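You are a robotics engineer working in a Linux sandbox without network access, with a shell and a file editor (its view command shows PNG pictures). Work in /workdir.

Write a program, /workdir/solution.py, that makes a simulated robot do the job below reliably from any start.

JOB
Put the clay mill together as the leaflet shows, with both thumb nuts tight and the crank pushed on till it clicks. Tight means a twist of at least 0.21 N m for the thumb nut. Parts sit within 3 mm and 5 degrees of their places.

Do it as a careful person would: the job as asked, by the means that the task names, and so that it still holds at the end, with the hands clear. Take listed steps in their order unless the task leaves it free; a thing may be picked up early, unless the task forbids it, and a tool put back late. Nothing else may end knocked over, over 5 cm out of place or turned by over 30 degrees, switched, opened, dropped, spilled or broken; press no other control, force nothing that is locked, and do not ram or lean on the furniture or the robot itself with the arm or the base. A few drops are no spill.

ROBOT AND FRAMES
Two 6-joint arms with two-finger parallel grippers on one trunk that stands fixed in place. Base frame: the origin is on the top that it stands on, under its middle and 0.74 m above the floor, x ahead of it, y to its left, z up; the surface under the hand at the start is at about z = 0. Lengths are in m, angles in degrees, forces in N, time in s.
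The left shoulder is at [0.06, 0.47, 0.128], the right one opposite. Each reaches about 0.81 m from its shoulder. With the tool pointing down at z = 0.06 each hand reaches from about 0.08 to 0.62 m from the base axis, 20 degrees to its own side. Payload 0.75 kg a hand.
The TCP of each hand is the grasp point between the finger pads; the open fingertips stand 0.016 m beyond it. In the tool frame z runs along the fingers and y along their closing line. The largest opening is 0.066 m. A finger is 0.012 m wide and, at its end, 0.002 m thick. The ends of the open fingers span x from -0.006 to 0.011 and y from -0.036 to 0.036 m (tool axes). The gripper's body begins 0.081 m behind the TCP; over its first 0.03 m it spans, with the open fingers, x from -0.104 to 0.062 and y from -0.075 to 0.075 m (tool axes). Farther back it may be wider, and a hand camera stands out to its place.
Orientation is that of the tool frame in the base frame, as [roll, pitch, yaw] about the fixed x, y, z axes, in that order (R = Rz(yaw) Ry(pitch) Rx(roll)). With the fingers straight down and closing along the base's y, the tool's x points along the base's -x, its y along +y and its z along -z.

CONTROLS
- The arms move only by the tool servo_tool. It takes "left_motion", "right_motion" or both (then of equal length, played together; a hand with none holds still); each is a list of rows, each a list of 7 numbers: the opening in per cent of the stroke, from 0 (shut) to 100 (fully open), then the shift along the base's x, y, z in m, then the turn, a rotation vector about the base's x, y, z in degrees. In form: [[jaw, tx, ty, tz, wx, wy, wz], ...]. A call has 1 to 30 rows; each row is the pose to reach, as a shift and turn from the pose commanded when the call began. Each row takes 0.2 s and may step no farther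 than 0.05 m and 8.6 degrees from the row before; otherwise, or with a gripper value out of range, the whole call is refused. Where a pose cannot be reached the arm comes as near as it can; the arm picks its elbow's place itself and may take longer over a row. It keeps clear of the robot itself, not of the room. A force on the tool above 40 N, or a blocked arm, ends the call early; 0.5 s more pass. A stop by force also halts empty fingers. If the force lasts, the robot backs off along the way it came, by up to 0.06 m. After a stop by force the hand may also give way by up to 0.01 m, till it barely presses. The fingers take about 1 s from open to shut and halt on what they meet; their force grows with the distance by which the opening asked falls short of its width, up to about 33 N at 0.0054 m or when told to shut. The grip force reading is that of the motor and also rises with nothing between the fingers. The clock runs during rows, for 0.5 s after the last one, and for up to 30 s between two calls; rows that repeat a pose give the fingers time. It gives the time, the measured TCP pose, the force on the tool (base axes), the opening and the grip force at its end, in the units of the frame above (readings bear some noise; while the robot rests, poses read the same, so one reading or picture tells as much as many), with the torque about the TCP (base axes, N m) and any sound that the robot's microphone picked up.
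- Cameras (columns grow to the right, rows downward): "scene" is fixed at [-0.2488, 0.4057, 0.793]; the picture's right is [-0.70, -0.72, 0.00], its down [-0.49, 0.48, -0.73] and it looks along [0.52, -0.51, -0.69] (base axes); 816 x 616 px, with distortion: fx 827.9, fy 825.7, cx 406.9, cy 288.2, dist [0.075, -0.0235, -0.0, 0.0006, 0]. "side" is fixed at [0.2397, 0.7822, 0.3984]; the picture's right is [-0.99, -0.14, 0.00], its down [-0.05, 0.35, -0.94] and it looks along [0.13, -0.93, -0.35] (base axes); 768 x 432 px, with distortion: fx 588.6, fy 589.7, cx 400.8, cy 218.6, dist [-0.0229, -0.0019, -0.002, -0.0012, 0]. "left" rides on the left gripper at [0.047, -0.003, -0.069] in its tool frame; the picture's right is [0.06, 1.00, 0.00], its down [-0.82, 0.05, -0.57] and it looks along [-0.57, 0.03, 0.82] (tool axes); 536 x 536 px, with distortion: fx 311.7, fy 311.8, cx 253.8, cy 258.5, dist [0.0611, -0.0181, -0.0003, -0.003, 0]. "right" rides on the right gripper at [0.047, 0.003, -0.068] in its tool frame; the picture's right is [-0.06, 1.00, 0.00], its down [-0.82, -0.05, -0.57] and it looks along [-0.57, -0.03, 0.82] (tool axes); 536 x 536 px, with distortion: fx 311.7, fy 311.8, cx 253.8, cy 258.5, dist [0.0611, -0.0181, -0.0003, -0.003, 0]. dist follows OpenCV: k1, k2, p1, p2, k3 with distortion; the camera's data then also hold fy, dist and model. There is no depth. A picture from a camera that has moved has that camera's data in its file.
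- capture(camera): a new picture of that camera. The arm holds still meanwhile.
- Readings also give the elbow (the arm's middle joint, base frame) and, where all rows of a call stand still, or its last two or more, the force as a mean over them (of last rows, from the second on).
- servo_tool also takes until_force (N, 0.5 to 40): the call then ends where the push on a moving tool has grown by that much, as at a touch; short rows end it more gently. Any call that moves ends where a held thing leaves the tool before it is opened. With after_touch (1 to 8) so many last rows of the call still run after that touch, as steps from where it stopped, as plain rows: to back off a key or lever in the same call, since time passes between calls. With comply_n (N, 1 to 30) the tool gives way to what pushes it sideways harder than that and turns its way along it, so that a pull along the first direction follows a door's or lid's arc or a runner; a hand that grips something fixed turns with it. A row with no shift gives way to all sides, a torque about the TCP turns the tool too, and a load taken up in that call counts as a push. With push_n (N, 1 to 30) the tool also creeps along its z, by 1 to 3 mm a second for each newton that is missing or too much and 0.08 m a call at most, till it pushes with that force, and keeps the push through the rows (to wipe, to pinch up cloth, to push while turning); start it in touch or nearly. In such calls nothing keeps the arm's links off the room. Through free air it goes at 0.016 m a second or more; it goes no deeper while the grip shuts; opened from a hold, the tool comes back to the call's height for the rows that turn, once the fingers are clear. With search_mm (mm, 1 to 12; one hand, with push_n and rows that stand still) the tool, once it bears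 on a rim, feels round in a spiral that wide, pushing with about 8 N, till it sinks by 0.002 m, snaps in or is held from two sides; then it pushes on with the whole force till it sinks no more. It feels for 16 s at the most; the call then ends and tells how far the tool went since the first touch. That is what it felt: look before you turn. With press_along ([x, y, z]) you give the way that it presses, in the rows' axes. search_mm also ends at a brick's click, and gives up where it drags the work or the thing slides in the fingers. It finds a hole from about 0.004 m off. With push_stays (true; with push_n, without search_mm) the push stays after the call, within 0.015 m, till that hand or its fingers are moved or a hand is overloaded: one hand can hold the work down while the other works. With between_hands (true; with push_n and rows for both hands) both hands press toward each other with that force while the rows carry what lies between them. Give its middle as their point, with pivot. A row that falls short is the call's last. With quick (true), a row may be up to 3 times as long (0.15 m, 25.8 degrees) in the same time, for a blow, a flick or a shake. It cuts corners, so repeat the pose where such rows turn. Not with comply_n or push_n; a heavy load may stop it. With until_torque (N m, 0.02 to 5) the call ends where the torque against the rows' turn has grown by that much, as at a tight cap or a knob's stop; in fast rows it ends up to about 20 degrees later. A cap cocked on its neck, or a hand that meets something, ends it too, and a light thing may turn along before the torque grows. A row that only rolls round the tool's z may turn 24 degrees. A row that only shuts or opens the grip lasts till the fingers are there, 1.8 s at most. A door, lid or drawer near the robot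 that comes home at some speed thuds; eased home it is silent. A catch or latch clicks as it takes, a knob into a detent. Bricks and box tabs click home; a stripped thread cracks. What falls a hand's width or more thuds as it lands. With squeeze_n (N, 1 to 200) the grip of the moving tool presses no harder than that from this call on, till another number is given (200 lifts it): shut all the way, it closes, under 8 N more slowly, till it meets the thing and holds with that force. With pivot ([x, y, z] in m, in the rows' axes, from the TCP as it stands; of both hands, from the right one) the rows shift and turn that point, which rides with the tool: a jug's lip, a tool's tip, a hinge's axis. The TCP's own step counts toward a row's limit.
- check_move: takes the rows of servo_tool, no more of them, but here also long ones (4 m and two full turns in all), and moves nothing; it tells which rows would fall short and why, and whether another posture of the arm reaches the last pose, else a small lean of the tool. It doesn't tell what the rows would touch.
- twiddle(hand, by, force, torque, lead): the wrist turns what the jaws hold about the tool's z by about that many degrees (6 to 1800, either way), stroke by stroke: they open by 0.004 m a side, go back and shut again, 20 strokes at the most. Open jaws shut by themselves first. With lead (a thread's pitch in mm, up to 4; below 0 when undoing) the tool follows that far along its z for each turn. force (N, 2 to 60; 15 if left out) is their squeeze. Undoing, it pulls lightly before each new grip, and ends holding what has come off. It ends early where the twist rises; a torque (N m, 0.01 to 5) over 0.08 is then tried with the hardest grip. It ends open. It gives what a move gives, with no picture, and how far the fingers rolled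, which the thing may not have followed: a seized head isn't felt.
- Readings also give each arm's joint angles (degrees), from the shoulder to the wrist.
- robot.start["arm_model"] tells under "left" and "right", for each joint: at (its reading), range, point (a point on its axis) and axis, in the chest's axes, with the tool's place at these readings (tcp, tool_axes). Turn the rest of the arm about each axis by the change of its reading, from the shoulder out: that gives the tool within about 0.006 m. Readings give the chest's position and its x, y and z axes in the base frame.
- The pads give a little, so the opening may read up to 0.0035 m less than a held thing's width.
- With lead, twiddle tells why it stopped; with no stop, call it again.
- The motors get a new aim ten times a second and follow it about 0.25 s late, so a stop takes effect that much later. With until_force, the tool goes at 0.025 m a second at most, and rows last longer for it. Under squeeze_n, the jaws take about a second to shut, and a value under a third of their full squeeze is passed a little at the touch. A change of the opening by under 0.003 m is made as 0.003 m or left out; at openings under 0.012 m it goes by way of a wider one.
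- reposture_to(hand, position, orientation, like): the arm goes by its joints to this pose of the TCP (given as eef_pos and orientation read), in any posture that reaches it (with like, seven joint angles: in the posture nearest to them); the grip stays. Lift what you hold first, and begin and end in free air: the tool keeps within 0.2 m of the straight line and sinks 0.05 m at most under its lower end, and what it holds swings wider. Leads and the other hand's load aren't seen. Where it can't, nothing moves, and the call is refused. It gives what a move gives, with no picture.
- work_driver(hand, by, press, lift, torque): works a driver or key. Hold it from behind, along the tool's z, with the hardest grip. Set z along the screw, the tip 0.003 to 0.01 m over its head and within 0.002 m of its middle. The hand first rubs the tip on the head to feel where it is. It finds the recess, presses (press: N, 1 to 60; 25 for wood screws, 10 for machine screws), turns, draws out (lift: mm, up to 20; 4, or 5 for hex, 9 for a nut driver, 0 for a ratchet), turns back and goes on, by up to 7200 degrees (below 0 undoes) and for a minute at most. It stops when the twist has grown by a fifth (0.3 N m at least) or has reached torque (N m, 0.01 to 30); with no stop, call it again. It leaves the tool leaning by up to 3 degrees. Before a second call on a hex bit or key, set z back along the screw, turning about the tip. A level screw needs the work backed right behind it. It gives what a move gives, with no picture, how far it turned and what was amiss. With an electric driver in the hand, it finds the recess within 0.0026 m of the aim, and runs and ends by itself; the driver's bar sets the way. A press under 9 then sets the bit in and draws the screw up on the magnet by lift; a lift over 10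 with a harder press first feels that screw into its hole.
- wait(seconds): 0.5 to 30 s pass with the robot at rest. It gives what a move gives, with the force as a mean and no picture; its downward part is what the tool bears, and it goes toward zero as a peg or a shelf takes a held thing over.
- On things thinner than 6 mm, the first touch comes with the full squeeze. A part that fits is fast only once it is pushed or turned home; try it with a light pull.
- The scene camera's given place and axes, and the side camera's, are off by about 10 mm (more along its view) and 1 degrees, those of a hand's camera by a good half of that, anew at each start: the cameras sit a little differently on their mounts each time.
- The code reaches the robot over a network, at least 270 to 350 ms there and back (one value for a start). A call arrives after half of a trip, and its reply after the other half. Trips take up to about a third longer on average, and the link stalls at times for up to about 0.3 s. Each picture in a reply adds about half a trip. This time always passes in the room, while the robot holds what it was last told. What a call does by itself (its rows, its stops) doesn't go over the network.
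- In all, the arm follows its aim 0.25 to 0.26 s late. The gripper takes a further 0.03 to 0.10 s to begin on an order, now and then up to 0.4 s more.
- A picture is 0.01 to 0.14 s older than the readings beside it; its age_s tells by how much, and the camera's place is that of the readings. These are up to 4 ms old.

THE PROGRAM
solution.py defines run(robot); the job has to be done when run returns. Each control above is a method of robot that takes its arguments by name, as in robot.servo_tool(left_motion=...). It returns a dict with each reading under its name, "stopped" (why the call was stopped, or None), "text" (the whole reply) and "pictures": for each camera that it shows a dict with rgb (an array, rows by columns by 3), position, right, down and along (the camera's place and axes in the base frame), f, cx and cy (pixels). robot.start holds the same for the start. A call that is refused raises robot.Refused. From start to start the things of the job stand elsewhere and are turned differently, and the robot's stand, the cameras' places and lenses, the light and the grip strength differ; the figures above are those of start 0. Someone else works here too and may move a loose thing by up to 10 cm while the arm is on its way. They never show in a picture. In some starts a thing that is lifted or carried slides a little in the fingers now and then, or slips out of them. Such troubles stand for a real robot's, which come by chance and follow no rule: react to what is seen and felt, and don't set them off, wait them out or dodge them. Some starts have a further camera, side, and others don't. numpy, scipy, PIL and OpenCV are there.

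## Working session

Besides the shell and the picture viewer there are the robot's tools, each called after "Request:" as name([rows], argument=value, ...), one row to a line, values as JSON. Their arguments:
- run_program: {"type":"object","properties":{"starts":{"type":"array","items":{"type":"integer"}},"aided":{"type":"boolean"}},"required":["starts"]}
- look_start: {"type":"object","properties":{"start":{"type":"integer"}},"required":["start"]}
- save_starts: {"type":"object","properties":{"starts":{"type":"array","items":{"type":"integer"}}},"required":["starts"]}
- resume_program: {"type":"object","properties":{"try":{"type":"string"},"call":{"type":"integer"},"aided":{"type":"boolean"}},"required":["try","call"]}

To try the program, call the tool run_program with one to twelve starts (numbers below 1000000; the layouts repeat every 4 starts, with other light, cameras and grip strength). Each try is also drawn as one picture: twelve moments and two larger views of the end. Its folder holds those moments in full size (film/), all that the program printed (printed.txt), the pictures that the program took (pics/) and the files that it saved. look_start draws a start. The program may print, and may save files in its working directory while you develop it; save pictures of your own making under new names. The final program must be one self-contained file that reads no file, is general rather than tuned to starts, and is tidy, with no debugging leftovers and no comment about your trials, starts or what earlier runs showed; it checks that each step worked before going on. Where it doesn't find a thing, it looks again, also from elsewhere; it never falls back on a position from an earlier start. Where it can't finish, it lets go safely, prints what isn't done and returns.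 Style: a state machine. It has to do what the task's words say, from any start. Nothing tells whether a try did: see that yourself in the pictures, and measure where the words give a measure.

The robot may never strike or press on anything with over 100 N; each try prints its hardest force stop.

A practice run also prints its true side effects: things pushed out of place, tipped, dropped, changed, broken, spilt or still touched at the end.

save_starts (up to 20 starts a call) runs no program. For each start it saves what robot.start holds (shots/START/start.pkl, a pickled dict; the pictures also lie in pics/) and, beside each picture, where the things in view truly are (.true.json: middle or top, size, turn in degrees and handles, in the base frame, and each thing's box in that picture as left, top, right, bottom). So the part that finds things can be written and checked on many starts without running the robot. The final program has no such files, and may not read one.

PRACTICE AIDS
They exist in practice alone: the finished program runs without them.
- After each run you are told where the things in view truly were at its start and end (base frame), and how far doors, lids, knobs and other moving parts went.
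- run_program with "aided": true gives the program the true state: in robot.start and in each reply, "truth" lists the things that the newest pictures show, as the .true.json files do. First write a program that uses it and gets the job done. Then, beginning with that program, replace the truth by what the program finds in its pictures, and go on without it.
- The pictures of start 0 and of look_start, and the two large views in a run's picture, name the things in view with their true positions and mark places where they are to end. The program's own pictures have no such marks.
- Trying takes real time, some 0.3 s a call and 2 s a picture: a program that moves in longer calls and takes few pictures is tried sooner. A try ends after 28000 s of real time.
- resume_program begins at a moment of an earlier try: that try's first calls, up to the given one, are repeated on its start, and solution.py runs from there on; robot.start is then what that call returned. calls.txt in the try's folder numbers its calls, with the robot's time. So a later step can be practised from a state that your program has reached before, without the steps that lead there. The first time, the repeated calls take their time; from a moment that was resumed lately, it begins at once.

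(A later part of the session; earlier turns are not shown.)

```bash
cd /workdir; ls; wc -l src/*.py; cat mk.sh; cat src/a_*.py src/b_*.py
```

```text
R.pkl
X.pkl
__pycache__
ba.py
bak
cal1.py
crop.py
data.py
dev.py
dev2.py
dry.py
ds
ev1.py
ev2.py
ev3.py
ex1.py
ex2.py
ex3.py
ex4.py
ex5.py
ex6.py
ex7.py
ex8.py
ex9.py
geo.py
joint.py
lib.py
m1.pkl
m2.pkl
m3.pkl
m4.pkl
m5.pkl
m6.pkl
m8.pkl
meas1.py
meas2.py
meas3.py
meas4.py
meas5.py
meas6.py
meas7.py
meas8.py
meas9.py
mk.sh
mont.py
off.py
old_geom.py
pics
pm.py
rep.py
runs
shots
solution.py
src
start0
t1.pkl
t1.py
t10.py
t11.py
t12.py
t13.py
t14.py
t15.py
t2.pkl
t2.py
t3.pkl
t3.py
t4.py
t5.py
t6.py
t7.py
t8.py
t9.py
v
xlib.py
   222 src/a_geom.py
   176 src/b_models.py
   315 src/c_vision.py
   112 src/d_arm.py
   185 src/e_hand.py
   232 src/f_parts.py
   195 src/g_plan.py
   642 src/h_job.py
  2079 total
#!/bin/bash
# mk.sh [extra python line]: dev build
cd /workdir; cat src/[a-h]_*.py dev2.py > solution.py; [ -n "$1" ] && echo "$1" >> solution.py; [ -n "$2" ] && cat "$2" >> solution.py; python -m py_compile solution.py
import copy
from collections import Counter
from enum import Enum

import cv2
import numpy as np
from scipy.optimize import least_squares
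from scipy.spatial import ConvexHull
from scipy.spatial.transform import Rotation

cv2.setNumThreads(1)


# ---------------------------------------------------------------------------
# Poses: 4 x 4 matrices, lengths in mm, angles in degrees
# ---------------------------------------------------------------------------

def turn(vector):
    return Rotation.from_rotvec(np.array(vector, float), degrees=True).as_matrix()


def turn_of(matrix):
    return Rotation.from_matrix(matrix[:3, :3]).as_rotvec(degrees=True)


def pose(place=(0, 0, 0), rotation=None):
    out = np.eye(4)
    out[:3, 3] = place
    if rotation is not None:
        out[:3, :3] = rotation
    return out


def shift(x=0.0, y=0.0, z=0.0):
    return pose((x, y, z))


def spin(x=0.0, y=0.0, z=0.0):
    return pose(rotation=turn((x, y, z)))


def inverse(frame):
    return pose(-frame[:3, :3].T @ frame[:3, 3], frame[:3, :3].T)


def apply(frame, points):
    return np.asarray(points, float) @ frame[:3, :3].T + frame[:3, 3]


def nudged(frame, step):
    """The frame shifted by step[:3] and turned about its origin by step[3:]."""
    return pose(frame[:3, 3] + step[:3], turn(step[3:]) @ frame[:3, :3])


def difference(frame, reference):
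    """The step that nudges the reference onto the frame."""
    return np.r_[frame[:3, 3] - reference[:3, 3], turn_of(frame[:3, :3] @ reference[:3, :3].T)]


def between(start, end, stride, swing):
    """Even steps from start (left out) to end, none longer than stride or swing."""
    step = difference(end, start)
    count = max(1, int(np.ceil(max(length(step[:3]) / stride, length(step[3:]) / swing))))
    return [nudged(start, step * (k + 1) / count) for k in range(count)]


def length(vector):
    return float(np.linalg.norm(vector))


def unit(vectors):
    vectors = np.asarray(vectors, float)
    return vectors / (np.linalg.norm(vectors, axis=-1, keepdims=True) + 1e-12)


def yaw_of(frame):
    return np.degrees(np.arctan2(frame[1, 0], frame[0, 0]))


def wrapped(angle, period=360.0):
    return (angle + period / 2) % period - period / 2


HERE, UP = np.eye(4), np.array([0, 0, 1.0])
ALONG_Y = spin(x=-90)
DOWN = spin(y=180)


# ---------------------------------------------------------------------------
# Shapes: sampled edges to match in pictures, convex hulls to hide and to avoid
# ---------------------------------------------------------------------------

PAINTS = ["teal", "steel", "brass", "white", "orange", "black", "red", "finger"]
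CORNER, FLANK, HOLE = range(3)


class Hull:
    """A convex body given by its corners."""

    def __init__(self, corners, paint, inset):
        self.corners, self.paint, self.inset = np.array(corners, float), paint, inset
        planes = np.unique(ConvexHull(self.corners).equations.round(5), axis=0)
        self.normals, self.offsets = planes[:, :3], -planes[:, 3]
        self.centre = self.corners.mean(0)
        self.reach = np.linalg.norm(self.corners - self.centre, axis=1).max()


class Shape:
    """A rigid thing as short pieces of edge and as a union of convex hulls."""

    def __init__(self):
        self.rows, self.hulls = [], []

    def edge(self, start, end, face_a, face_b, paint, radius=0.0, kind=CORNER):
        """A straight edge between two faces, rounded by the radius."""
        start, end = np.array(start, float), np.array(end, float)
        span = length(end - start)
        count = max(1, int(round(span)))
        face_a, face_b = unit(face_a), unit(face_b)
        core = -radius * (face_a + face_b) / (1 + face_a @ face_b)
        rest = [*unit(end - start), *face_a, *face_b, radius, span / count, PAINTS.index(paint), kind]
        self.rows += [[*(start + (end - start) * (k + 0.5) / count + core), *rest] for k in range(count)]

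    def arc(self, frame, radius, paint, cap, span=(0, 360), hollow=False, rounding=0.0):
        """A rim round the frame's z axis; its flat face looks along cap * z."""
        count = max(6, int(np.radians(span[1] - span[0]) * radius * 1.3))
        angles = np.radians(np.linspace(span[0], span[1], count + 1))
        points = apply(frame, radius * np.c_[np.cos(angles), np.sin(angles), 0 * angles])
            wall = ((a + b) / 2 - frame[:3, 3]) * (-1 if hollow else 1)
            self.edge(a, b, cap * frame[:3, 2], wall, paint, rounding, HOLE if hollow else CORNER)

    def hull(self, corners, paint, rounding=0.0):
        self.hulls.append(Hull(corners, paint, 0.3 + 0.45 * rounding))

    def block(self, low, high, paint, rounding=0.0):
        """A box without edges to match."""
        xs, ys, zs = zip(low, high)
        self.hull([(x, y, z) for x in xs for y in ys for z in zs], paint, rounding)

    def box(self, low, high, paint, rounding=0.0, foot=True):
        self.block(low, high, paint, rounding)
        (x0, y0, z0), (x1, y1, z1) = np.minimum(low, high), np.maximum(low, high)
        outline = [(x0, y0), (x1, y0), (x1, y1), (x0, y1)]
        walls, up = [(0, -1, 0), (1, 0, 0), (0, 1, 0), (-1, 0, 0)], np.array([0, 0, 1.0])
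        for k in range(4):
            a, b = outline[k], outline[(k + 1) % 4]
            a0, b0, a1, b1 = np.array([(*a, z0), (*b, z0), (*a, z1), (*b, z1)], float)
            trim = unit(b1 - a1) * rounding
            self.edge(a1 + trim, b1 - trim, up, walls[k], paint, rounding)
            self.edge(a0 + up * rounding, a1 - up * rounding, walls[k - 1], walls[k], paint, rounding)
            if foot:
                self.edge(a0 + trim, b0 - trim, -up, walls[k], paint, rounding)

    def rod(self, frame, radius, low, high, paint, rims=(True, True), rounding=0.0):
        """A cylinder round the frame's z axis."""
        ring = [(radius * np.cos(a), radius * np.sin(a)) for a in np.arange(16) * np.pi / 8]
        self.hull(apply(frame, [(*point, z) for point in ring for z in (low, high)]), paint, rounding)
        span = high - low - 2 * rounding
        count = max(1, int(span))
        for z in low + rounding + span * (np.arange(count) + 0.5) / count:
            for side in (1, -1):
                self.rows.append([*apply(frame, (0, 0, z)), *(side * frame[:3, 2]), *[0] * 6,
                                  radius, 1.0, PAINTS.index(paint), FLANK])
        for drawn, z, cap in zip(rims, (low, high), (-1, 1)):
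            if drawn:
                self.arc(frame @ shift(z=z), radius, paint, cap, rounding=rounding)

    def finish(self):
        rows = np.array(self.rows, float).reshape(-1, 16)
        self.core, self.along = rows[:, 0:3], rows[:, 3:6]
        self.face_a, self.face_b = rows[:, 6:9], rows[:, 9:12]
        self.radius, self.span = rows[:, 12], rows[:, 13]
        self.paint, self.kind = rows[:, 14].astype(int), rows[:, 15].astype(int)
        self.rank = (np.arange(len(rows)) * 0.41421356) % 1
        self.corners = np.vstack([hull.corners for hull in self.hulls])
        self.middle = (self.corners.min(0) + self.corners.max(0)) / 2
        self.reach = np.linalg.norm(self.corners - self.middle, axis=1).max()
        return self

    def outline(self, eye):
        """The edge pieces that face the eye: index, point, outward way, and whether it is a contour."""
        sight = unit(eye - self.core)
        front_a = np.sum(self.face_a * sight, 1) > 0
        front_b = np.sum(self.face_b * sight, 1) > 0
        middle = unit(self.face_a + self.face_b)
        across = unit(np.cross(self.along, sight))
        across[np.sum(across * middle, 1) < 0] *= -1
        contour = (front_a != front_b) | (self.kind == FLANK)
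        points = self.core + self.radius[:, None] * np.where(contour[:, None], across, middle)
        index = np.flatnonzero(contour | (front_a & front_b))
        return index, points[index], across[index], contour[index]

    def hides(self, eye, points, grown=0.0):
        """Which points lie behind this shape as seen from the eye."""
        hidden = np.zeros(len(points), bool)
        rays = points - eye
        squares = np.sum(rays * rays, 1)

        def passing(centre, reach):
            nearest = np.clip(rays @ (centre - eye) / squares, 0, 1)
            return np.linalg.norm(eye + rays * nearest[:, None] - centre, axis=1) < reach + grown

        if not passing(self.middle, self.reach).any():
            return hidden
        for hull in self.hulls:
            near = np.flatnonzero(~hidden & passing(hull.centre, hull.reach))
            if len(near):
                rate = rays[near] @ hull.normals.T
                rate[np.abs(rate) < 1e-9] = 1e-9
                share = (hull.offsets - hull.inset + grown - hull.normals @ eye) / rate
                hidden[near] = np.where(rate < 0, share, 0).max(1).clip(0) < np.where(rate > 0, share, 1).min(1).clip(None, 1)
        return hidden

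    def gap(self, points, limit):
        """How near the points come to this shape (no more than the limit)."""
        points = points[np.linalg.norm(points - self.middle, axis=1) < self.reach + limit]
        for hull in self.hulls if len(points) else ():
            near = points[np.linalg.norm(points - hull.centre, axis=1) < hull.reach + limit]
            if len(near):
                limit = min(limit, (near @ hull.normals.T - hull.offsets).max(1).min())
        return limit


# ---------------------------------------------------------------------------
# The mill's parts and the hand. In the frame's axes x leads from the feed side
# through the rollers, y along them away from the crank, z up from the table.
# ---------------------------------------------------------------------------

PLATE = np.array([64.7, 94.9, 12.1])
TOWER_Y, POST_X, POST_TOP, SILL = 82.0, 22.0, 142.9, 50.0
STUD_TOP, PIN_TOP = 164.0, 153.6
PEG_X, PEG_Y, PEG_TOP, PEG_PIN_TOP = -47.0, 42.0, 84.3, 93.1
DRIVE_Z, TOP_Z, SHAFT_END = 72.0, 110.0, -119.0
FINGERTIP = np.array([3.5, 0.0, 16.0])
WIDEST = 65.9


def frame_shape():
    shape = Shape()
    shape.box(PLATE * (-1, -1, 0), PLATE, "teal", 2.5)
    for side in (1, -1):
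        y = side * TOWER_Y
        shape.block((-30.9, y - 7.8, 12), (30.9, y + 7.8, SILL), "teal", 1.0)
        for end, top in ((-1, STUD_TOP), (1, PIN_TOP)):
            x = end * POST_X
            shape.arc(shift(end * 52, y, 14.6), 4.5, "steel", 1)
            shape.box((x - 8.9, y - 7.8, SILL), (x + 8.9, y + 7.8, POST_TOP), "teal", 1.0, foot=False)
            shape.rod(shift(x, y), 3.9, POST_TOP, top, "steel", (False, True), 1.0)
            for face in (1, -1):
                corner = (x + end * 8.9, y + face * 7.8)
                shape.edge((*corner, 12), (*corner, SILL), (end, 0, 0), (0, face, 0), "teal", 1.0)
        for face in (1, -1):
            shape.edge((-13, y + face * 7.8, SILL), (13, y + face * 7.8, SILL), (0, 0, 1), (0, face, 0), "teal", 1.0)
        shape.rod(shift(PEG_X, side * PEG_Y), 8.8, 12, PEG_TOP, "teal", (False, True), 0.7)
        shape.rod(shift(PEG_X, side * PEG_Y), 3.0, PEG_TOP, PEG_PIN_TOP, "steel", (False, True), 0.6)
    return shape.finish()


def bearing_shape(paint, height, groove_below, groove_above):
    """An H seen from above: a web between the posts and four flanges beside them."""
    shape = Shape()
    long, wide, web, slot, groove = 17.9, 13.5, 12.6, 8.5, 5.3
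    faces = ((0, -1, groove * groove_below), (height, 1, groove * groove_above))
    shape.block((-web, -wide, faces[0][2]), (web, wide, height - faces[1][2]), paint)
    for end in (1, -1):
        shape.block((end * groove if groove_below or groove_above else 0, -wide, 0), (end * web, wide, height), paint)
        for z, up, radius in faces:
            shape.edge((end * web, -slot, z), (end * web, slot, z), (0, 0, up), (end, 0, 0), paint)
            if radius:
                shape.edge((end * radius, -wide, z), (end * radius, wide, z), (0, 0, up), (-end, 0, 0), paint)
            elif end > 0:
                shape.block((-web, -wide, z), (web, wide, z - up * 8), paint)
        for side in (1, -1):
            x, outer, inner = end * long, side * wide, side * slot
            shape.block((end * 11, inner, 0), (x, outer, height), paint)
            shape.edge((x, outer, 0), (x, outer, height), (end, 0, 0), (0, side, 0), paint)
            shape.edge((x, inner, 0), (x, inner, height), (end, 0, 0), (0, -side, 0), paint)
            for z, up, radius in faces:
                shape.edge((end * radius, outer, z), (x, outer, z), (0, 0, up), (0, side, 0), paint)
                shape.edge((x, inner, z), (x, outer, z), (0, 0, up), (end, 0, 0), paint)
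                shape.edge((end * web, inner, z), (x, inner, z), (0, 0, up), (0, -side, 0), paint)
    for side in (1, -1):
        for (z, up, radius), span in zip(faces, ((180, 360), (0, 180))):
            if radius:
                shape.arc(shift(0, side * wide, z) @ ALONG_Y, radius, paint, side, span, hollow=True)
    return shape.finish()


def bar_shape():
    shape = Shape()
    shape.box((-34, -11, 0), (34, 11, 12), "steel", 0.3)
    for end in (1, -1):
        for z, cap in ((0, -1), (12, 1)):
            shape.arc(shift(end * POST_X, 0, z), 4.2, "steel", cap, hollow=True)
    return shape.finish()


def nut_shape():
    shape = Shape()
    shape.rod(HERE, 14, 0, 14, "black", rounding=1.0)
    for z, cap in ((0, -1), (14, 1)):
        shape.arc(shift(z=z), 4.2, "black", cap, hollow=True)
    return shape.finish()


def roller_shape(paint, driven):
    shape = Shape()
    shape.rod(ALONG_Y, 18, -67, 67, paint, rounding=1.2)
    shape.rod(ALONG_Y, 4.9, 67, 96.8, "steel", (False, True), 0.6)
    shape.rod(ALONG_Y, 4.9, -104 if driven else -96.8, -67, "steel", (True, False), 0.6)
    if driven:
        shape.rod(ALONG_Y, 3.7, SHAFT_END, -104, "steel", (True, False), 0.8)
    return shape.finish()


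def guide_shape():
    shape = Shape()
    shape.block((-27, -60, 0), (27, 60, 3), "steel")
    for side in (1, -1):
        shape.box((-27, side * 60, 0), (27, side * 63, 18), "steel")
        shape.arc(shift(0, side * PEG_Y, 3), 3.5, "steel", 1, hollow=True)
        for z, up in ((0, -1), (3, 1)):
            shape.edge((side * 27, -60, z), (side * 27, 60, z), (0, 0, up), (side, 0, 0), "steel")
    return shape.finish()


def crank_shape():
    """The origin is the mouth of the hub's hole; the arm leads along x, the handle along -y."""
    shape = Shape()
    shape.rod(ALONG_Y, 10, -16, 0, "black", (False, True), 0.5)
    shape.arc(ALONG_Y, 4.0, "black", 1, hollow=True)
    shape.rod(shift(46) @ ALONG_Y, 9.7, -62.3, -24, "red", (True, False), 5.0)
    shape.block((0, -24, -9.8), (46, -16, 9.8), "red", 1.0)
    for x, span in ((0, (90, 270)), (46, (-90, 90))):
        shape.rod(shift(x) @ ALONG_Y, 9.8, -24, -16, "red", (False, False), 1.0)
        for y, face in ((-24, -1), (-16, 1)):
            shape.arc(shift(x, y) @ ALONG_Y, 9.8, "red", face, span, rounding=1.0)
    for y, face in ((-24, -1), (-16, 1)):
        for up in (1, -1):
            shape.edge((0, y, up * 9.8), (46, y, up * 9.8), (0, face, 0), (0, 0, up), "red", 1.0)
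    return shape.finish()


def finger_shape(side):
    """One finger of the shut hand, in tool axes."""
    shape = Shape()
    far_tip, near_tip = np.array([-1.7, 0, 16.0]), np.array([8.65, 0, 16.0])
    far_root, near_back = np.array([-23.6, side * 6.0, -44]), np.array([15.9, side * 15.7, -20])
    shape.edge(far_tip, near_tip, (0, -side, 0), (-0.5, 0, 1), "finger")
    shape.edge(far_tip + 0.05 * (far_root - far_tip), far_root, (0, -side, 0), (-1, side, 0), "finger")
    shape.edge(near_tip + 0.05 * (near_back - near_tip), near_back, (1, -side, 0), (-1, side, 0), "finger")
    blade = [(-15, 16, -20), (15.9, 3, -20), (18, 23, -36), (-26, 27, -50), (-26, 6.5, -50), (21, 6, -50), (21, 27, -50)]
    shape.hull([far_tip, near_tip, *(np.array(blade) * (1, side, 1))], "finger")
    shape.rod(shift(19.5, 0, -41.5) @ ALONG_Y, 10, *sorted((side * 5.5, side * 27)), "finger", (False, False))
    shape.block((-24, side * 6, -70), (22, side * 27, -50), "finger")
    shape.rows = [row for row in shape.rows if row[-1] != FLANK]
    return shape.finish()


def block_shape(low, high):
    shape = Shape()
    shape.block(low, high, "black")
    return shape.finish()


def skin(low, high, step):
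    """Points all over a box's faces."""
    axes = [np.linspace(a, b, 2 + int(abs(b - a) / step)) for a, b in zip(low, high)]
    points = np.stack(np.meshgrid(*axes), -1).reshape(-1, 3)
    return points[((points == low) | (points == high)).any(1)]


def finger_skin():
    sections = [(16, -1.7, 8.7, 0, 1.5), (-20, -15, 16, 3, 16), (-34, -20, 27, 5, 24), (-46, -27, 30, 6, 27), (-68, -22, 22, 6, 27)]
    table = np.array(sections[::-1], float)
    rings = []
    for z in np.linspace(16, -68, 22):
        x0, x1, y0, y1 = [np.interp(z, table[:, 0], table[:, k]) for k in range(1, 5)]
        rings += [(x, y, z) for x in np.linspace(x0, x1, 2 + int((x1 - x0) / 6)) for y in (y0, (y0 + y1) / 2, y1)]
    return np.array(rings)


FRAME = frame_shape()
FINGERS = {side: finger_shape(side) for side in (1, -1)}
FINGER_SKIN = finger_skin()
PALM_SKIN = np.vstack([skin((-21, -75, -92), (21, 75, -69), 7), skin((21, -8, -94), (62, 8, -73), 7),
                       skin((-104, -22, -150), (-50, 22, -104), 11), skin((-32, -30, -190), (32, 30, -92), 16)])


def hand_points(opening):
    """Points all over the hand, in tool axes."""
    finger = FINGER_SKIN + (0, opening / 2, 0)
    return np.vstack([finger, finger * (1, -1, 1), PALM_SKIN])


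def fingers_at(tool, opening):
    return [(FINGERS[side], tool @ shift(y=side * opening / 2)) for side in FINGERS]
```

```bash
cd /workdir; cat src/c_*.py
```

```text
# ---------------------------------------------------------------------------
# Pictures, and fitting a shape's pose to what they show
# ---------------------------------------------------------------------------

def ramp(values, zero, one):
    return np.clip((values - zero) / (one - zero), 0, 1)


def camera_of(shot):
    axes = Rotation.from_matrix(np.array([shot["right"], shot["down"], shot["along"]], float).T)
    return pose(np.array(shot["position"]) * 1000, axes.as_matrix())


def colour_logs(rgb):
    """Redness, blueness and lightness of each pixel, as logarithms."""
    logs = np.log(cv2.GaussianBlur(rgb.astype(np.float32), (0, 0), 0.9) + 8)
    return np.dstack([logs[..., 0] - logs[..., 1], logs[..., 2] - logs[..., 1], logs[..., 1]])


def table_colour(shots):
    """The commonest warm colour in the pictures' near halves: it sets the white balance."""
    logs = np.vstack([colour_logs(shot["rgb"])[:int(shot["cy"]) - 40:3, ::3].reshape(-1, 3) for shot in shots])
    logs = logs[(logs[:, 2] > 4.1) & (logs[:, 0] - logs[:, 1] > 0.2)]
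    colour = np.median(logs, 0)
    for _ in range(3):
        colour = np.median(logs[np.linalg.norm(logs[:, :2] - colour[:2], axis=1) < 0.12], 0)
    return colour.astype(np.float32)


def table_tones(logs):
    """The table's own colour all over a picture, as sun, lamps and shade tint it."""
    small = cv2.resize(logs, None, fx=0.25, fy=0.25, interpolation=cv2.INTER_AREA)
    red, blue, light = cv2.split(small)
    weight = wooden = (ramp(np.abs(blue - red - 0.2 * light), 0.16, 0.1) * ramp(np.abs(red + blue), 0.25, 0.15)
                       * ramp(light, -1.0, -0.7))
    for _ in range(4):
        tones = cv2.GaussianBlur(small * weight[..., None], (0, 0), 7) / (cv2.GaussianBlur(weight, (0, 0), 7)[..., None] + 0.01)
        red, blue, light = cv2.split(small - tones)
        weight = wooden * np.exp(-((blue - red) / 0.09) ** 2 - ((blue + red) / 0.12) ** 2 - (light / 0.35) ** 2)
    return cv2.resize(tones, logs.shape[1::-1])


class Picture:
    """A hand camera's picture, with the camera's pose and what stands in front of it."""

    def __init__(self, shot, wood, camera, fingers):
        self.rgb = cv2.GaussianBlur(shot["rgb"].astype(np.float32), (0, 0), 0.6)
        self.logs = colour_logs(shot["rgb"]) - wood
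        self.contrasts = self.logs - table_tones(self.logs)
        self.size = np.array(self.rgb.shape[1::-1])
        self.focal = np.array([shot["f"], shot.get("fy", shot["f"])])
        self.centre = np.array([shot["cx"], shot["cy"]])
        self.bend = np.array(shot.get("dist", np.zeros(5)), float)
        self.camera, self.fingers = camera, fingers
        self.maps = {}

    def in_axes(self, frame):
        """The same picture, with all poses told in this frame's axes."""
        moved, back = copy.copy(self), inverse(frame)
        moved.camera, moved.fingers = back @ self.camera, [(shape, back @ place) for shape, place in self.fingers]
        return moved

    def project(self, points):
        seen = apply(inverse(self.camera), points)
        flat = seen[:, :2] / np.maximum(seen[:, 2:], 1)
        square = np.minimum(np.sum(flat * flat, 1, keepdims=True), 2.0)
        k1, k2, p1, p2, _ = self.bend
        u, v = np.clip(flat[:, :1], -1.5, 1.5), np.clip(flat[:, 1:], -1.5, 1.5)
        skew = np.c_[2 * p1 * u * v + p2 * (square + 2 * u * u), p1 * (square + 2 * v * v) + 2 * p2 * u * v]
        return (flat * (1 + k1 * square + k2 * square ** 2) + skew) * self.focal + self.centre

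    def rays(self, pixels):
        flat = (np.reshape(pixels, (-1, 1, 2)) - self.centre) / self.focal
        flat = cv2.undistortPoints(flat, np.eye(3), self.bend).reshape(-1, 2)
        return unit(np.c_[flat, np.ones(len(flat))] @ self.camera[:3, :3].T)

    def at_height(self, pixels, height):
        """Where the pixels' rays meet a level plane."""
        rays, eye = self.rays(pixels), self.camera[:3, 3]
        return eye + rays * ((height - eye[2]) / np.minimum(rays[:, 2:], -0.02))

    def inside(self, points, border=5):
        pixels = self.project(points)
        ahead = apply(inverse(self.camera), points)[:, 2] > 15
        return ahead & (pixels > border).all(1) & (pixels < self.size - 1 - border).all(1)

    def hidden(self, points, blockers):
        """Which points lie behind the fingers or the other shapes."""
        hidden = np.zeros(len(points), bool)
        for things, grown in ((self.fingers, 1.0), (blockers, 0.5)):
            for shape, place in things:
                back = inverse(place)
                hidden |= shape.hides(apply(back, self.camera[:3, 3]), apply(back, points), grown)
        return hidden

    def finger_mask(self):
        if "mask" not in self.maps:
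            grid = np.stack(np.meshgrid(*[np.arange(3.5, side + 4, 8) for side in self.size]), -1)
            far = self.camera[:3, 3] + 400 * self.rays(grid)
            coarse = self.hidden(far, ()).reshape(grid.shape[:2]).astype(np.float32)
            self.maps["mask"] = cv2.resize(coarse, None, fx=8, fy=8)[:self.size[1], :self.size[0]] > 0.3
        return self.maps["mask"]

    def paint(self, name):
        """How much each pixel looks like this paint, from 0 to 1."""
        if name not in self.maps:
            self.maps[name] = paint_map(name, self.rgb, self.logs, self.contrasts).astype(np.float32)
        return self.maps[name]


def paint_map(name, rgb, logs, contrasts):
    """Colours are told relative to the table's, so the light and the camera's cast drop out."""
    red, blue, light = cv2.split(logs)
    if name == "teal":
        return ramp(red, -0.27, -0.42)
    if name == "red":
        return ramp(red, 0.15, 0.4) * ramp(red + 1.5 * blue, 0.15, 0.35)
    if name == "wood":
        return ramp(np.hypot(red, blue), 0.16, 0.1) * ramp(light, -1.1, -0.9)
    if name == "finger":
        return ramp(light, -0.4, -0.8)
    cool = blue - red - 0.15 * np.maximum(light, -0.4) - 0.3 * np.maximum(light - 0.15, 0)
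    if name in ("orange", "brass"):
        hue = ramp(red + 0.3 * blue + 0.6 * np.maximum(light - 0.1, 0), -0.02, 0.06)
        if name == "orange":
            return ramp(cool, -0.07, -0.17) * hue * ramp(red + 1.5 * blue, 0.3, 0.1)
        glare = ramp(rgb[..., 1], 215, 235) * ramp(rgb[..., 1] - rgb[..., 2], 22, 40) * ramp(rgb[..., 0] - rgb[..., 1], 24, 14)
        return np.maximum(ramp(blue, -0.08, -0.22) * (1 - hue * ramp(red + 0.1 * blue, -0.12, -0.04)), 0.8 * glare)
    grey = ramp(cool, 0.05, 0.14) * ramp(red, -0.4, -0.29)
    if name == "black":
        return np.maximum(grey * ramp(light, 0.05, -0.2), ramp(light, -0.8, -1.1) * ramp(np.hypot(red, blue), 0.4, 0.25))
    paler = contrasts[..., 1] - contrasts[..., 0] + 0.5 * np.maximum(contrasts[..., 2] - 0.1, 0)
    pale = np.maximum(ramp(cool, 0.1, 0.18), ramp(paler, 0.05, 0.13))
    return pale * ramp(red + 0.3 * np.maximum(light, 0), -0.4, -0.29) * ramp(light, -0.8, -0.5)


def silhouette(picture, shape, place, paints, corner, size):
    """A mask of the shape's bodies of these paints, in a window of the picture."""
    mask = np.zeros((size[1], size[0]), np.uint8)
    hulls = [hull for hull in shape.hulls if hull.paint in paints]
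    pixels = picture.project(apply(place, np.vstack([hull.corners for hull in hulls]))) - corner
    pixels = np.round(np.clip(pixels, -2000, 2000) * 8).astype(np.int32)
    for part in np.split(pixels, np.cumsum([len(hull.corners) for hull in hulls])[:-1]):
        cv2.fillConvexPoly(mask, cv2.convexHull(part), 1, shift=3)
    return mask


def sample(image, pixels):
    return cv2.remap(image, pixels.astype(np.float32), None, cv2.INTER_LINEAR, borderMode=cv2.BORDER_REPLICATE)


class Edges:
    """The pieces of a shape's edges that a picture ought to show."""

    def __init__(self, picture, shape, place, blockers, spacing=3.0):
        eye = apply(inverse(place), picture.camera[:3, 3])
        index, points, across, contour = shape.outline(eye)
        world = apply(place, points)
        pixels = picture.project(world)
        along = (picture.project(world + 0.2 * shape.along[index] @ place[:3, :3].T) - pixels) * 5
        keep = np.flatnonzero(shape.rank[index] * spacing < np.linalg.norm(along, axis=1) * shape.span[index])
        keep = keep[~shape.hides(eye, points[keep])]
        self.possible = max(1, len(keep))
        keep = keep[picture.inside(world[keep])]
        keep = keep[~picture.hidden(world[keep], blockers)]
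        self.points, self.pixels, self.paint = points[keep], pixels[keep], shape.paint[index[keep]]
        self.along = unit(along[keep])
        self.normal = np.c_[-self.along[:, 1], self.along[:, 0]]
        outward = picture.project(world[keep] + 0.2 * across[keep] @ place[:3, :3].T) - self.pixels
        self.normal[np.sum(outward * self.normal, 1) < 0] *= -1
        beside = self.points + across[keep] * np.linalg.norm(self.points - eye, axis=1, keepdims=True) / 130
        self.outer = contour[keep] & ~shape.hides(eye, eye + 6 * (beside - eye))

    def match(self, picture, reach):
        """For each piece: how far along its normal the likeliest edge lies, and how much it counts."""
        steps = np.arange(-reach - 3, reach + 3.01, 0.5)
        line = self.pixels[:, None] + steps[None, :, None] * self.normal[:, None]
        profile = sum(sample(picture.rgb, line + k * self.along[:, None]) for k in (-1.3, 0, 1.3)) / 3
        tint = np.zeros(line.shape[:2], np.float32)
        for paint in np.unique(self.paint):
            tint[self.paint == paint] = sample(picture.paint(PAINTS[paint]), line[self.paint == paint])
        slope = profile[:, 7:-5] - profile[:, 5:-7]
        mean = slope.mean(2, keepdims=True)
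        strength = np.sqrt(mean[..., 0] ** 2 + 6 * np.mean((slope - mean) ** 2, 2))
        contrast = strength / np.sqrt(profile[:, 6:-6].mean(2) + 20)
        within, beyond = np.maximum(tint[:, 1:-11], tint[:, 3:-9]), tint[:, 11:-1]
        fitting = np.where(self.outer[:, None], 0.1 + 0.25 * within + 0.65 * np.clip(within - beyond, 0, 1),
                           0.15 + 0.45 * np.maximum(within, beyond))
        worth = ramp(contrast, 0.12, 0.6) * fitting
        steps = steps[6:-6]
        peak = np.zeros(strength.shape, bool)
        peak[:, 1:-1] = (strength[:, 1:-1] >= strength[:, 2:]) & (strength[:, 1:-1] > strength[:, :-2])
        score = peak * worth * (1 + 0.15 * np.minimum(contrast, 3)) * np.exp(-0.5 * (steps / (0.6 * reach)) ** 2)
        rows, best = np.arange(len(score)), np.clip(score.argmax(1), 1, len(steps) - 2)
        before, top, after = (strength[rows, best + k] for k in (-1, 0, 1))
        offset = steps[best] + np.clip(0.25 * (before - after) / np.minimum(before - 2 * top + after, -1e-6), -0.5, 0.5)
        return offset, worth[rows, best] * peak[rows, best]


class Fit:
    """A fitted pose, how much of the outline in view was found, and how much of the outline is in view."""

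    def __init__(self, place, support=0.0, shown=0.0):
        self.place, self.support, self.shown = place, support, shown


def refine(picture, shape, start, spread, blockers=(), reaches=(8, 5, 3, 3), expected=None):
    """Draws the pose onto the picture's edges; it is expected within the spread (6 numbers)."""
    place, expected = start, start if expected is None else expected
    prior = np.diag(1 / np.array(spread, float) ** 2)
    for reach in reaches:
        edges = Edges(picture, shape, place, blockers)
        if len(edges.points) < 8:
            return Fit(start)
        offset, worth = edges.match(picture, reach)
        world = apply(place, edges.points)
        pull = np.stack([np.sum((picture.project(world + 0.01 * axis) - edges.pixels) * edges.normal, 1)
                         for axis in np.eye(3)], 1) * 100
        jacobian = np.c_[pull, np.radians(np.cross(world - place[:3, 3], pull))]
        step, drift = np.zeros(6), difference(expected, place)
        for tolerance in (0.5 * reach, 0.3 * reach, 0.2 * reach):
            weight = worth / (1 + ((offset - jacobian @ step) / tolerance) ** 2) ** 2
            information = jacobian.T @ (jacobian * weight[:, None])
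            step = np.linalg.solve(information + prior, jacobian.T @ (weight * offset) + prior @ drift)
        place = nudged(place, step)
    found = np.minimum(worth / 0.6, 1) * ramp(np.abs(offset - jacobian @ step), 1.6, 0.7)
    share = np.where(edges.outer, 1.0, 0.3)
    return Fit(place, float(found @ share / share.sum()), len(edges.points) / edges.possible)


def seek(picture, shape, start, spread, blockers=(), reaches=(8, 5, 3, 3), axes=HERE):
    """Like refine, with the spread along these axes; where the outline fits badly it starts anew from poses round about."""
    back = inverse(axes)
    picture, start, blockers = picture.in_axes(axes), back @ start, [(other, back @ place) for other, place in blockers]
    best = refine(picture, shape, start, spread, blockers, reaches)
    steps = [size * spread[k] * np.eye(6)[k] for k in range(6) if spread[k] >= 1.5 for size in (-2.4, -1.2, 1.2, 2.4)]

    def merit(fit):
        return fit.support * min(1, fit.shown / max(best.shown, 0.01))

    while best.support < 0.8:
        other = max((refine(picture, shape, nudged(best.place, step), spread, blockers, reaches, start) for step in steps), key=merit)
        if merit(other) < best.support + 0.05:
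            break
        best = other
    return Fit(axes @ best.place, best.support, best.shown)


def best_shift(picture, shape, place, paints, tint, reach):
    """Slides the silhouette over a paint map: how well it covers the paint at best, and the pose there."""
    pixels = picture.project(apply(place, shape.corners))
    low, high = np.floor(pixels.min(0)).astype(int) - 8, np.ceil(pixels.max(0)).astype(int) + 8
    low, high = np.maximum(low, -60), np.minimum(high, picture.size + 60)
    if (high - low < 20).any():
        return -1.0, place
    mask = silhouette(picture, shape, place, paints, low, high - low)
    if mask.sum() < 20:
        return -1.0, place
    ring = cv2.dilate(mask, np.ones((13, 13), np.uint8)) - cv2.dilate(mask, np.ones((3, 3), np.uint8))
    kernel = (mask / mask.sum() - 0.8 * ring / max(1, ring.sum())).astype(np.float32)
    window = cv2.warpAffine(tint, np.c_[np.eye(2), reach - low], tuple(int(n) for n in high - low + 2 * reach),
                            flags=cv2.INTER_NEAREST, borderValue=0.3)
    _, score, _, spot = cv2.minMaxLoc(cv2.matchTemplate(window, kernel, cv2.TM_CCORR))
    middle = apply(place, [shape.middle])
    moved = picture.at_height(picture.project(middle) + spot - reach, middle[0, 2]) - middle
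    return score, shift(*moved[0]) @ place


def stands_free(picture, shape, place):
    """How much of what shows round a shape is table or frame, as it is round a part but not round a picture or a toy."""
    mask = silhouette(picture, shape, place, PAINTS, np.zeros(2), picture.size)
    ring = cv2.dilate(mask, np.ones((21, 21), np.uint8)) > cv2.dilate(mask, np.ones((7, 7), np.uint8))
    ring &= ~picture.finger_mask()
    return float(np.maximum(picture.paint("wood"), picture.paint("teal"))[ring].mean()) if ring.any() else 0.0


def paint_cover(picture, paints):
    """The paints' map, undecided where the fingers cover the view."""
    key = tuple(paints)
    if key not in picture.maps:
        picture.maps[key] = np.where(picture.finger_mask(), np.float32(0.3), np.max([picture.paint(paint) for paint in paints], 0))
    return picture.maps[key]


def seeds_of(picture, tint, height, least, stride):
    """Places on a level plane where patches of paint of at least this area (mm2) show."""
    solid = cv2.morphologyEx((tint > 0.5).astype(np.uint8), cv2.MORPH_OPEN, np.ones((3, 3), np.uint8))
    count, labels = cv2.connectedComponents(solid)
    rows, columns = (2 * axis for axis in np.nonzero(solid[::2, ::2]))
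    if not len(rows):
        return []
    points = picture.at_height(np.c_[columns, rows].astype(float), height)
    areas = (2 * np.linalg.norm(points - picture.camera[:3, 3], axis=1) / picture.focal[0]) ** 2
    cells = np.c_[labels[rows, columns], np.zeros((len(rows), 2))]
    for label in range(1, count):
        mine = cells[:, 0] == label
        if mine.any():
            low, extent = points[mine, :2].min(0), np.ptp(points[mine, :2], axis=0) + 1e-6
            cells[mine, 1:] = np.floor((points[mine, :2] - low) / extent * np.ceil(extent / stride))
    _, groups = np.unique(cells, axis=0, return_inverse=True)
    groups = groups.ravel()
    return [points[groups == k].mean(0) for k in np.flatnonzero(np.bincount(groups, areas) > least)]


def match_lying(picture, shape, lying, paints, tint, seed, period, reach):
    """The best few poses of a shape that lies like this near the seed, turned any way about the vertical."""
    middle = apply(lying, shape.middle)
    found = []
    for yaw in np.arange(0, period, 15.0):
        place = shift(seed[0], seed[1]) @ spin(z=yaw) @ shift(-middle[0], -middle[1]) @ lying
        found.append(best_shift(picture, shape, place, paints, tint, reach))
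    found.sort(key=lambda match: -match[0])
    return [best_shift(picture, shape, place, paints, tint, 8) for _, place in found[:3]]
```

```bash
cd /workdir; cat src/d_*.py src/e_*.py
```

```text
# ---------------------------------------------------------------------------
# The arms: kinematics, and what their readings and cameras are off by
# ---------------------------------------------------------------------------

UPPER_ARM, FOREARM, WRIST = np.array([59.4, 0.0, 300.0]), 300.0, 199.7
JOINT_LOW, JOINT_HIGH = np.array([-170, -100, 20, -170, 10, -171]), np.array([170, 68, 170, 170, 123, 171])


def forward(shoulder, joints):
    return (shift(*shoulder) @ spin(z=joints[0]) @ spin(y=joints[1]) @ shift(*UPPER_ARM) @ spin(y=joints[2])
            @ shift(z=FOREARM) @ spin(z=joints[3]) @ spin(y=joints[4]) @ spin(z=joints[5]) @ shift(z=WRIST))


def joints_for(shoulder, tool):
    """Elbow up; beyond its reach the arm comes out straight, which the joint limits rule out."""
    wrist = tool[:3, 3] - WRIST * tool[:3, 2] - shoulder
    upper, span = length(UPPER_ARM), length(wrist)
    lean = np.degrees(np.arctan2(length(wrist[:2]), wrist[2]))
    at_shoulder, at_wrist = (np.degrees(np.arccos(np.clip((a * a + span * span - b * b) / (2 * a * span), -1, 1)))
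                             for a, b in ((upper, FOREARM), (FOREARM, upper)))
    waist = np.degrees(np.arctan2(wrist[1], wrist[0]))
    lift = lean - at_shoulder - np.degrees(np.arctan2(UPPER_ARM[0], UPPER_ARM[2]))
    rest = inverse(spin(z=waist) @ spin(y=lean + at_wrist)) @ tool
    roll, pitch = np.degrees(np.arctan2(rest[1, 2], rest[0, 2])), np.degrees(np.arccos(np.clip(rest[2, 2], -1, 1)))
    twist = yaw_of(inverse(spin(z=roll) @ spin(y=pitch)) @ rest)
    return np.array([waist, lift, lean + at_wrist - lift, roll, pitch, twist])


def reading_of(reply, side):
    angles = Rotation.from_euler("xyz", reply[side + "_orientation"], degrees=True)
    return pose(np.array(reply[side + "_eef_pos"]) * 1000, angles.as_matrix())


class Kinematics:
    """Turns an arm's readings into true poses and back."""

    ERROR_SPREAD = np.array([2.5] * 6 + [3.0, 3.0, 1.5])

    def __init__(self, start, side):
        chest = pose(np.array(start["chest position"]) * 1000, np.array(start["chest axes"]).T)
        self.shoulder = apply(chest, np.array(start["arm_model"][side]["point"][1]) * 1000)
        self.mount = inverse(reading_of(start, side)) @ camera_of(start["pictures"][side])
        self.errors = np.zeros(9)

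    def true(self, reading, errors=None):
        errors = self.errors if errors is None else errors
        return forward(self.shoulder + errors[6:], joints_for(self.shoulder, reading) + errors[:6])

    def joints(self, tool):
        return joints_for(self.shoulder + self.errors[6:], tool) - self.errors[:6]

    def reading(self, tool):
        return forward(self.shoulder, self.joints(tool))

    def reaches(self, tool, spare=0.0):
        joints = self.joints(tool)
        return bool(np.all(joints > JOINT_LOW + (0, 0, 10 + spare, 0, 0, 0)) and np.all(joints < JOINT_HIGH))


def fit_mount(kinematics, wood, shots):
    """Finds the camera's true place on the hand from how it sees the two fingers; shots are (picture, opening)."""
    told, mount = kinematics.mount, kinematics.mount
    prior = np.diag(1 / np.array([5, 5, 5, 0.4, 0.4, 0.4]) ** 2)
    pictures = [Picture(shot, wood, mount, ()) for shot, _ in shots]
    for reach in (40, 30, 20, 12, 6, 3, 3):
        rows, offsets, weights = [], [], []
        for picture, (_, opening) in zip(pictures, shots):
            picture.camera = mount
            for shape, place in fingers_at(HERE, opening):
                edges = Edges(picture, shape, place, ())
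                edges.outer[:] = True
                offset, worth = edges.match(picture, reach)
                world = apply(place, edges.points)
                pull = np.stack([np.sum((picture.project(world - 0.01 * axis) - edges.pixels) * edges.normal, 1)
                                 for axis in np.eye(3)], 1) * 100
                rows.append(np.c_[pull, np.radians(np.cross(world - mount[:3, 3], pull))])
                offsets.append(offset)
                weights.append(worth * (worth > 0.4))
        jacobian, offset, worth = np.vstack(rows), np.concatenate(offsets), np.concatenate(weights)
        step = np.zeros(6)
        for tolerance in (reach, 0.4 * reach, 0.2 * reach):
            weight = 0.3 * worth / (1 + ((offset - jacobian @ step) / tolerance) ** 2) ** 2
            step = np.linalg.solve(jacobian.T @ (jacobian * weight[:, None]) + prior,
                                   jacobian.T @ (weight * offset) + prior @ difference(told, mount))
        mount = nudged(mount, step)
    return mount


def calibrate(arms, sightings, frame):
    """Fits both arms' errors and the frame's place to sightings: (side, reading, frame as the camera saw it)."""
    sides = list(arms)
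    middle = shift(z=70)
    mounts = [arms[side].mount for side in sides]

    def unpack(values):
        return (values[:18].reshape(2, 9), [nudged(mount, step) for mount, step in zip(mounts, values[18:30].reshape(2, 6))],
                nudged(frame, np.r_[values[30:32], 0, 0, 0, values[32]]))

    def misses(values):
        errors, moved, place = unpack(values)
        return np.array([difference(arms[side].true(reading, errors[sides.index(side)]) @ moved[sides.index(side)]
                                    @ seen @ middle, place @ middle) for side, reading, seen in sightings])

    def residuals(values):
        spread = np.r_[Kinematics.ERROR_SPREAD, Kinematics.ERROR_SPREAD, ([0.5] * 3 + [0.25] * 3) * 2, 99, 99, 99]
        scaled = misses(values) / [0.7, 0.7, 0.7, 0.2, 0.2, 0.2]
        return np.r_[(scaled / (1 + (scaled / 3) ** 2) ** 0.25).ravel(), values / spread]

    values = least_squares(residuals, np.r_[arms[sides[0]].errors, arms[sides[1]].errors, np.zeros(15)], max_nfev=12).x
    return unpack(values)


class Setback(Exception):
    """A step didn't work out; the job goes on from a safe state."""


class Hand(Kinematics):
    """One arm with its gripper and camera. All poses going in and out are true poses."""

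    def __init__(self, robot, side):
        super().__init__(robot.start, side)
        self.robot, self.side, self.told = robot, side, self.mount
        self.wood = table_colour([robot.start["pictures"][side]])
        self.sign = 1 if side == "left" else -1
        self.jaw, self.clicked = 100.0, False
        self.note(robot.start)

    def note(self, reply):
        self.reply = reply
        self.read = reading_of(reply, self.side)
        self.opening = reply[self.side + "_gripper_width"] * 1000
        self.force = np.array(reply[self.side + "_contact_force"], float)
        self.twist = reply[self.side + "_wrist_torque"][2]
        self.clicked |= any(sound in str(reply.get("heard")) for sound in ("snap", "click"))
        return reply

    @property
    def tool(self):
        return self.true(self.read)

    def call(self, control, **arguments):
        try:
            return self.note(getattr(self.robot, control)(**arguments))
        except self.robot.Refused as refusal:
            raise Setback(f"{control} was refused: {refusal}")

    def rest(self, seconds=0.5):
        return self.call("wait", seconds=seconds)

    def rows(self, readings, base):
        steps = [difference(reading, base) for reading in readings]
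        return {self.side + "_motion": [[self.jaw, *map(float, step[:3] / 1000), *map(float, step[3:])] for step in steps]}

    def play(self, tools, **options):
        """Runs through the poses, one a row, as steps from where the hand stands. False if it was cut short."""
        base, readings = self.read, [self.reading(tool) for tool in tools]
        while readings:
            count = next((k for k, reading in enumerate(readings[:30]) if length(difference(reading, base)[3:]) > 150), 30)
            batch, readings = readings[:count], readings[count:]
            reply = self.call("servo_tool", **self.rows(batch, base), **options)
            if reply["stopped"] or "out of reach" in reply["text"]:
                return False
            base = batch[-1]
        return True

    def must(self, played):
        if not played:
            raise Setback(f"the {self.side} arm stopped on its way: {self.reply['stopped'] or 'out of reach'}")

    def can_follow(self, waypoints):
        """Asks the robot whether it can go through these poses."""
        tools = [tool for a, b in zip([self.tool] + waypoints, waypoints) for tool in between(a, b, 150, 45)]
        try:
            reply = self.robot.check_move(**self.rows([self.reading(tool) for tool in tools], self.read))
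        except self.robot.Refused:
            return False
        return self.side + " hand would fall short" not in reply

    def glide(self, waypoints, stride=22.0, swing=6.0, **options):
        """Straight legs through the waypoints, easing off at each."""
        tools = []
        for start, end in zip([self.tool] + waypoints, waypoints):
            leg = between(start, end, stride, swing)
            slow_start = between(start, leg[0], stride / 2, swing / 2)
            slow_end = between(leg[-2], end, stride / 2, swing / 2) if len(leg) > 1 else []
            tools += slow_start + leg[1:-1] + slow_end + [end]
        return self.play(tools + [tools[-1]], **options)

    def move(self, goal, stride=22.0, tolerance=4.0):
        """Goes straight to the goal, and once more if the soft joints left the hand well off it."""
        for _ in range(2):
            self.must(self.glide([goal], stride))
            if length(difference(goal, self.tool)[:3]) < tolerance:
                return

    def is_at(self, goal, tolerance, slack, up=UP):
        """Whether the hand is at the goal: within the tolerance across the way up, within the slack along it."""
        miss = difference(goal, self.tool)
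        along = miss[:3] @ up
        return length(miss[:3] - along * up) < tolerance and abs(along) < slack and length(miss[3:]) < 0.2 + tolerance

    def settle(self, goal, tolerance, slack, up=UP, tries=4):
        """Brings the hand onto the goal. Small, dying circles keep the joints' friction from holding it short."""
        for attempt in range(tries):
            patience = 1 + 0.25 * attempt
            if self.is_at(goal, patience * tolerance, patience * slack, up):
                return
            lead = between(self.tool, goal, 6, 3)[:-1]
            self.must(self.play(lead + wobble(goal, np.linspace(3.5, 0.3, 14), up) + [goal] * 2))

    def grip(self, opening, **options):
        """Opens or shuts the fingers to this width without moving the arm."""
        self.jaw = float(np.clip(100 * opening / WIDEST, 0, 100))
        return self.play([self.tool] * 3, **options)

    def shot(self):
        shot = self.robot.capture(camera=self.side)["pictures"][self.side]
        self.read = camera_of(shot) @ inverse(self.told)
        return shot

    def picture(self, shot, reading, opening):
        tool = self.true(reading)
        return Picture(shot, self.wood, tool @ self.mount, fingers_at(tool, opening))

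    def look(self):
        return self.picture(self.shot(), self.read, self.opening)


def wobble(centre, radii, up=UP):
    """Poses that circle the centre at right angles to the way up, a quarter turn a row."""
    first = unit(np.cross(up, (0.3, 0.9, 0.1) if abs(up[1]) < 0.7 else (0, 0, 1)))
    ways = (first, np.cross(up, first), -first, -np.cross(up, first))
    return [shift(*(radius * ways[k % 4])) @ centre for k, radius in enumerate(radii)]


def clearance(points, obstacles, limit):
    """How near the points come to the table or to any of the (shape, pose) obstacles, up to the limit."""
    middle = points.mean(0)
    reach = np.linalg.norm(points - middle, axis=1).max()
    for shape, place in obstacles:
        if length(apply(place, shape.middle) - middle) < reach + shape.reach + limit:
            limit = shape.gap(apply(inverse(place), points), limit)
    return limit


def at_height(hand, tool, height):
    """Waypoints that take the tool up to the height, drawn toward the shoulder where it is out of reach."""
    ways, inward = [], unit((hand.shoulder - tool[:3, 3]) * (1, 1, 0))
    while tool[2, 3] < height - 0.5:
        higher = shift(z=min(10, height - tool[2, 3])) @ tool
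        if not hand.reaches(higher, 2):
            ways.append(tool)
            higher = next((shift(*(k * inward)) @ higher for k in range(4, 60, 4)
                           if hand.reaches(shift(*(k * inward)) @ higher, 2)), None)
            if higher is None:
                return None
        tool = higher
    return ways[:1] + [tool]


def route(hand, goal, points, obstacles, margin=14.0):
    """Waypoints up, across and down to the goal that keep the hand's points clear; None if there are none."""
    start = hand.tool
    ends = min(clearance(apply(tool, points), obstacles, margin) for tool in (start, goal))
    for height in np.arange(min(start[2, 3], goal[2, 3]), 330, 20):
        rise, fall = at_height(hand, start, height), at_height(hand, goal, height)
        if rise is None or fall is None:
            return None
        for ways in crossings(hand, rise[-1], fall[-1]):
            waypoints = [start] + rise + ways + fall[::-1] + [goal]
            across = range(len(rise), len(rise) + len(ways) + 1)
            if all(leg_is_clear(hand, a, b, points, obstacles, margin if k in across else min(ends, 5) - 1.5, k < len(rise))
                   for k, (a, b) in enumerate(zip(waypoints, waypoints[1:]))):
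                return [b for a, b in zip(waypoints, waypoints[1:]) if length(difference(b, a)) > 0.5] or [goal]
    return None


def crossings(hand, start, end):
    """Ways from start to end: straight, as the joints turn (the wrist's range may ask for it), or bowed away from the trunk."""
    first, last = hand.joints(start), hand.joints(end)
    yield []
    for bow in (0, 60, 120):
        yield [shift(x=bow) @ forward(hand.shoulder + hand.errors[6:], hand.errors[:6] + first + share * (last - first))
               for share in (1 / 3, 2 / 3)]


def leg_is_clear(hand, start, end, points, obstacles, margin, leaving):
    twist = hand.joints(start)[5]
    for tool in between(start, end, 12, 8):
        last, twist = twist, hand.joints(tool)[5]
        placed = apply(tool, points)
        if (abs(twist - last) > 60 or not (leaving or hand.reaches(tool, -6))
                or min(placed[:, 2].min() + 2, clearance(placed, obstacles, margin + 1)) < margin):
            return False
    return True
```

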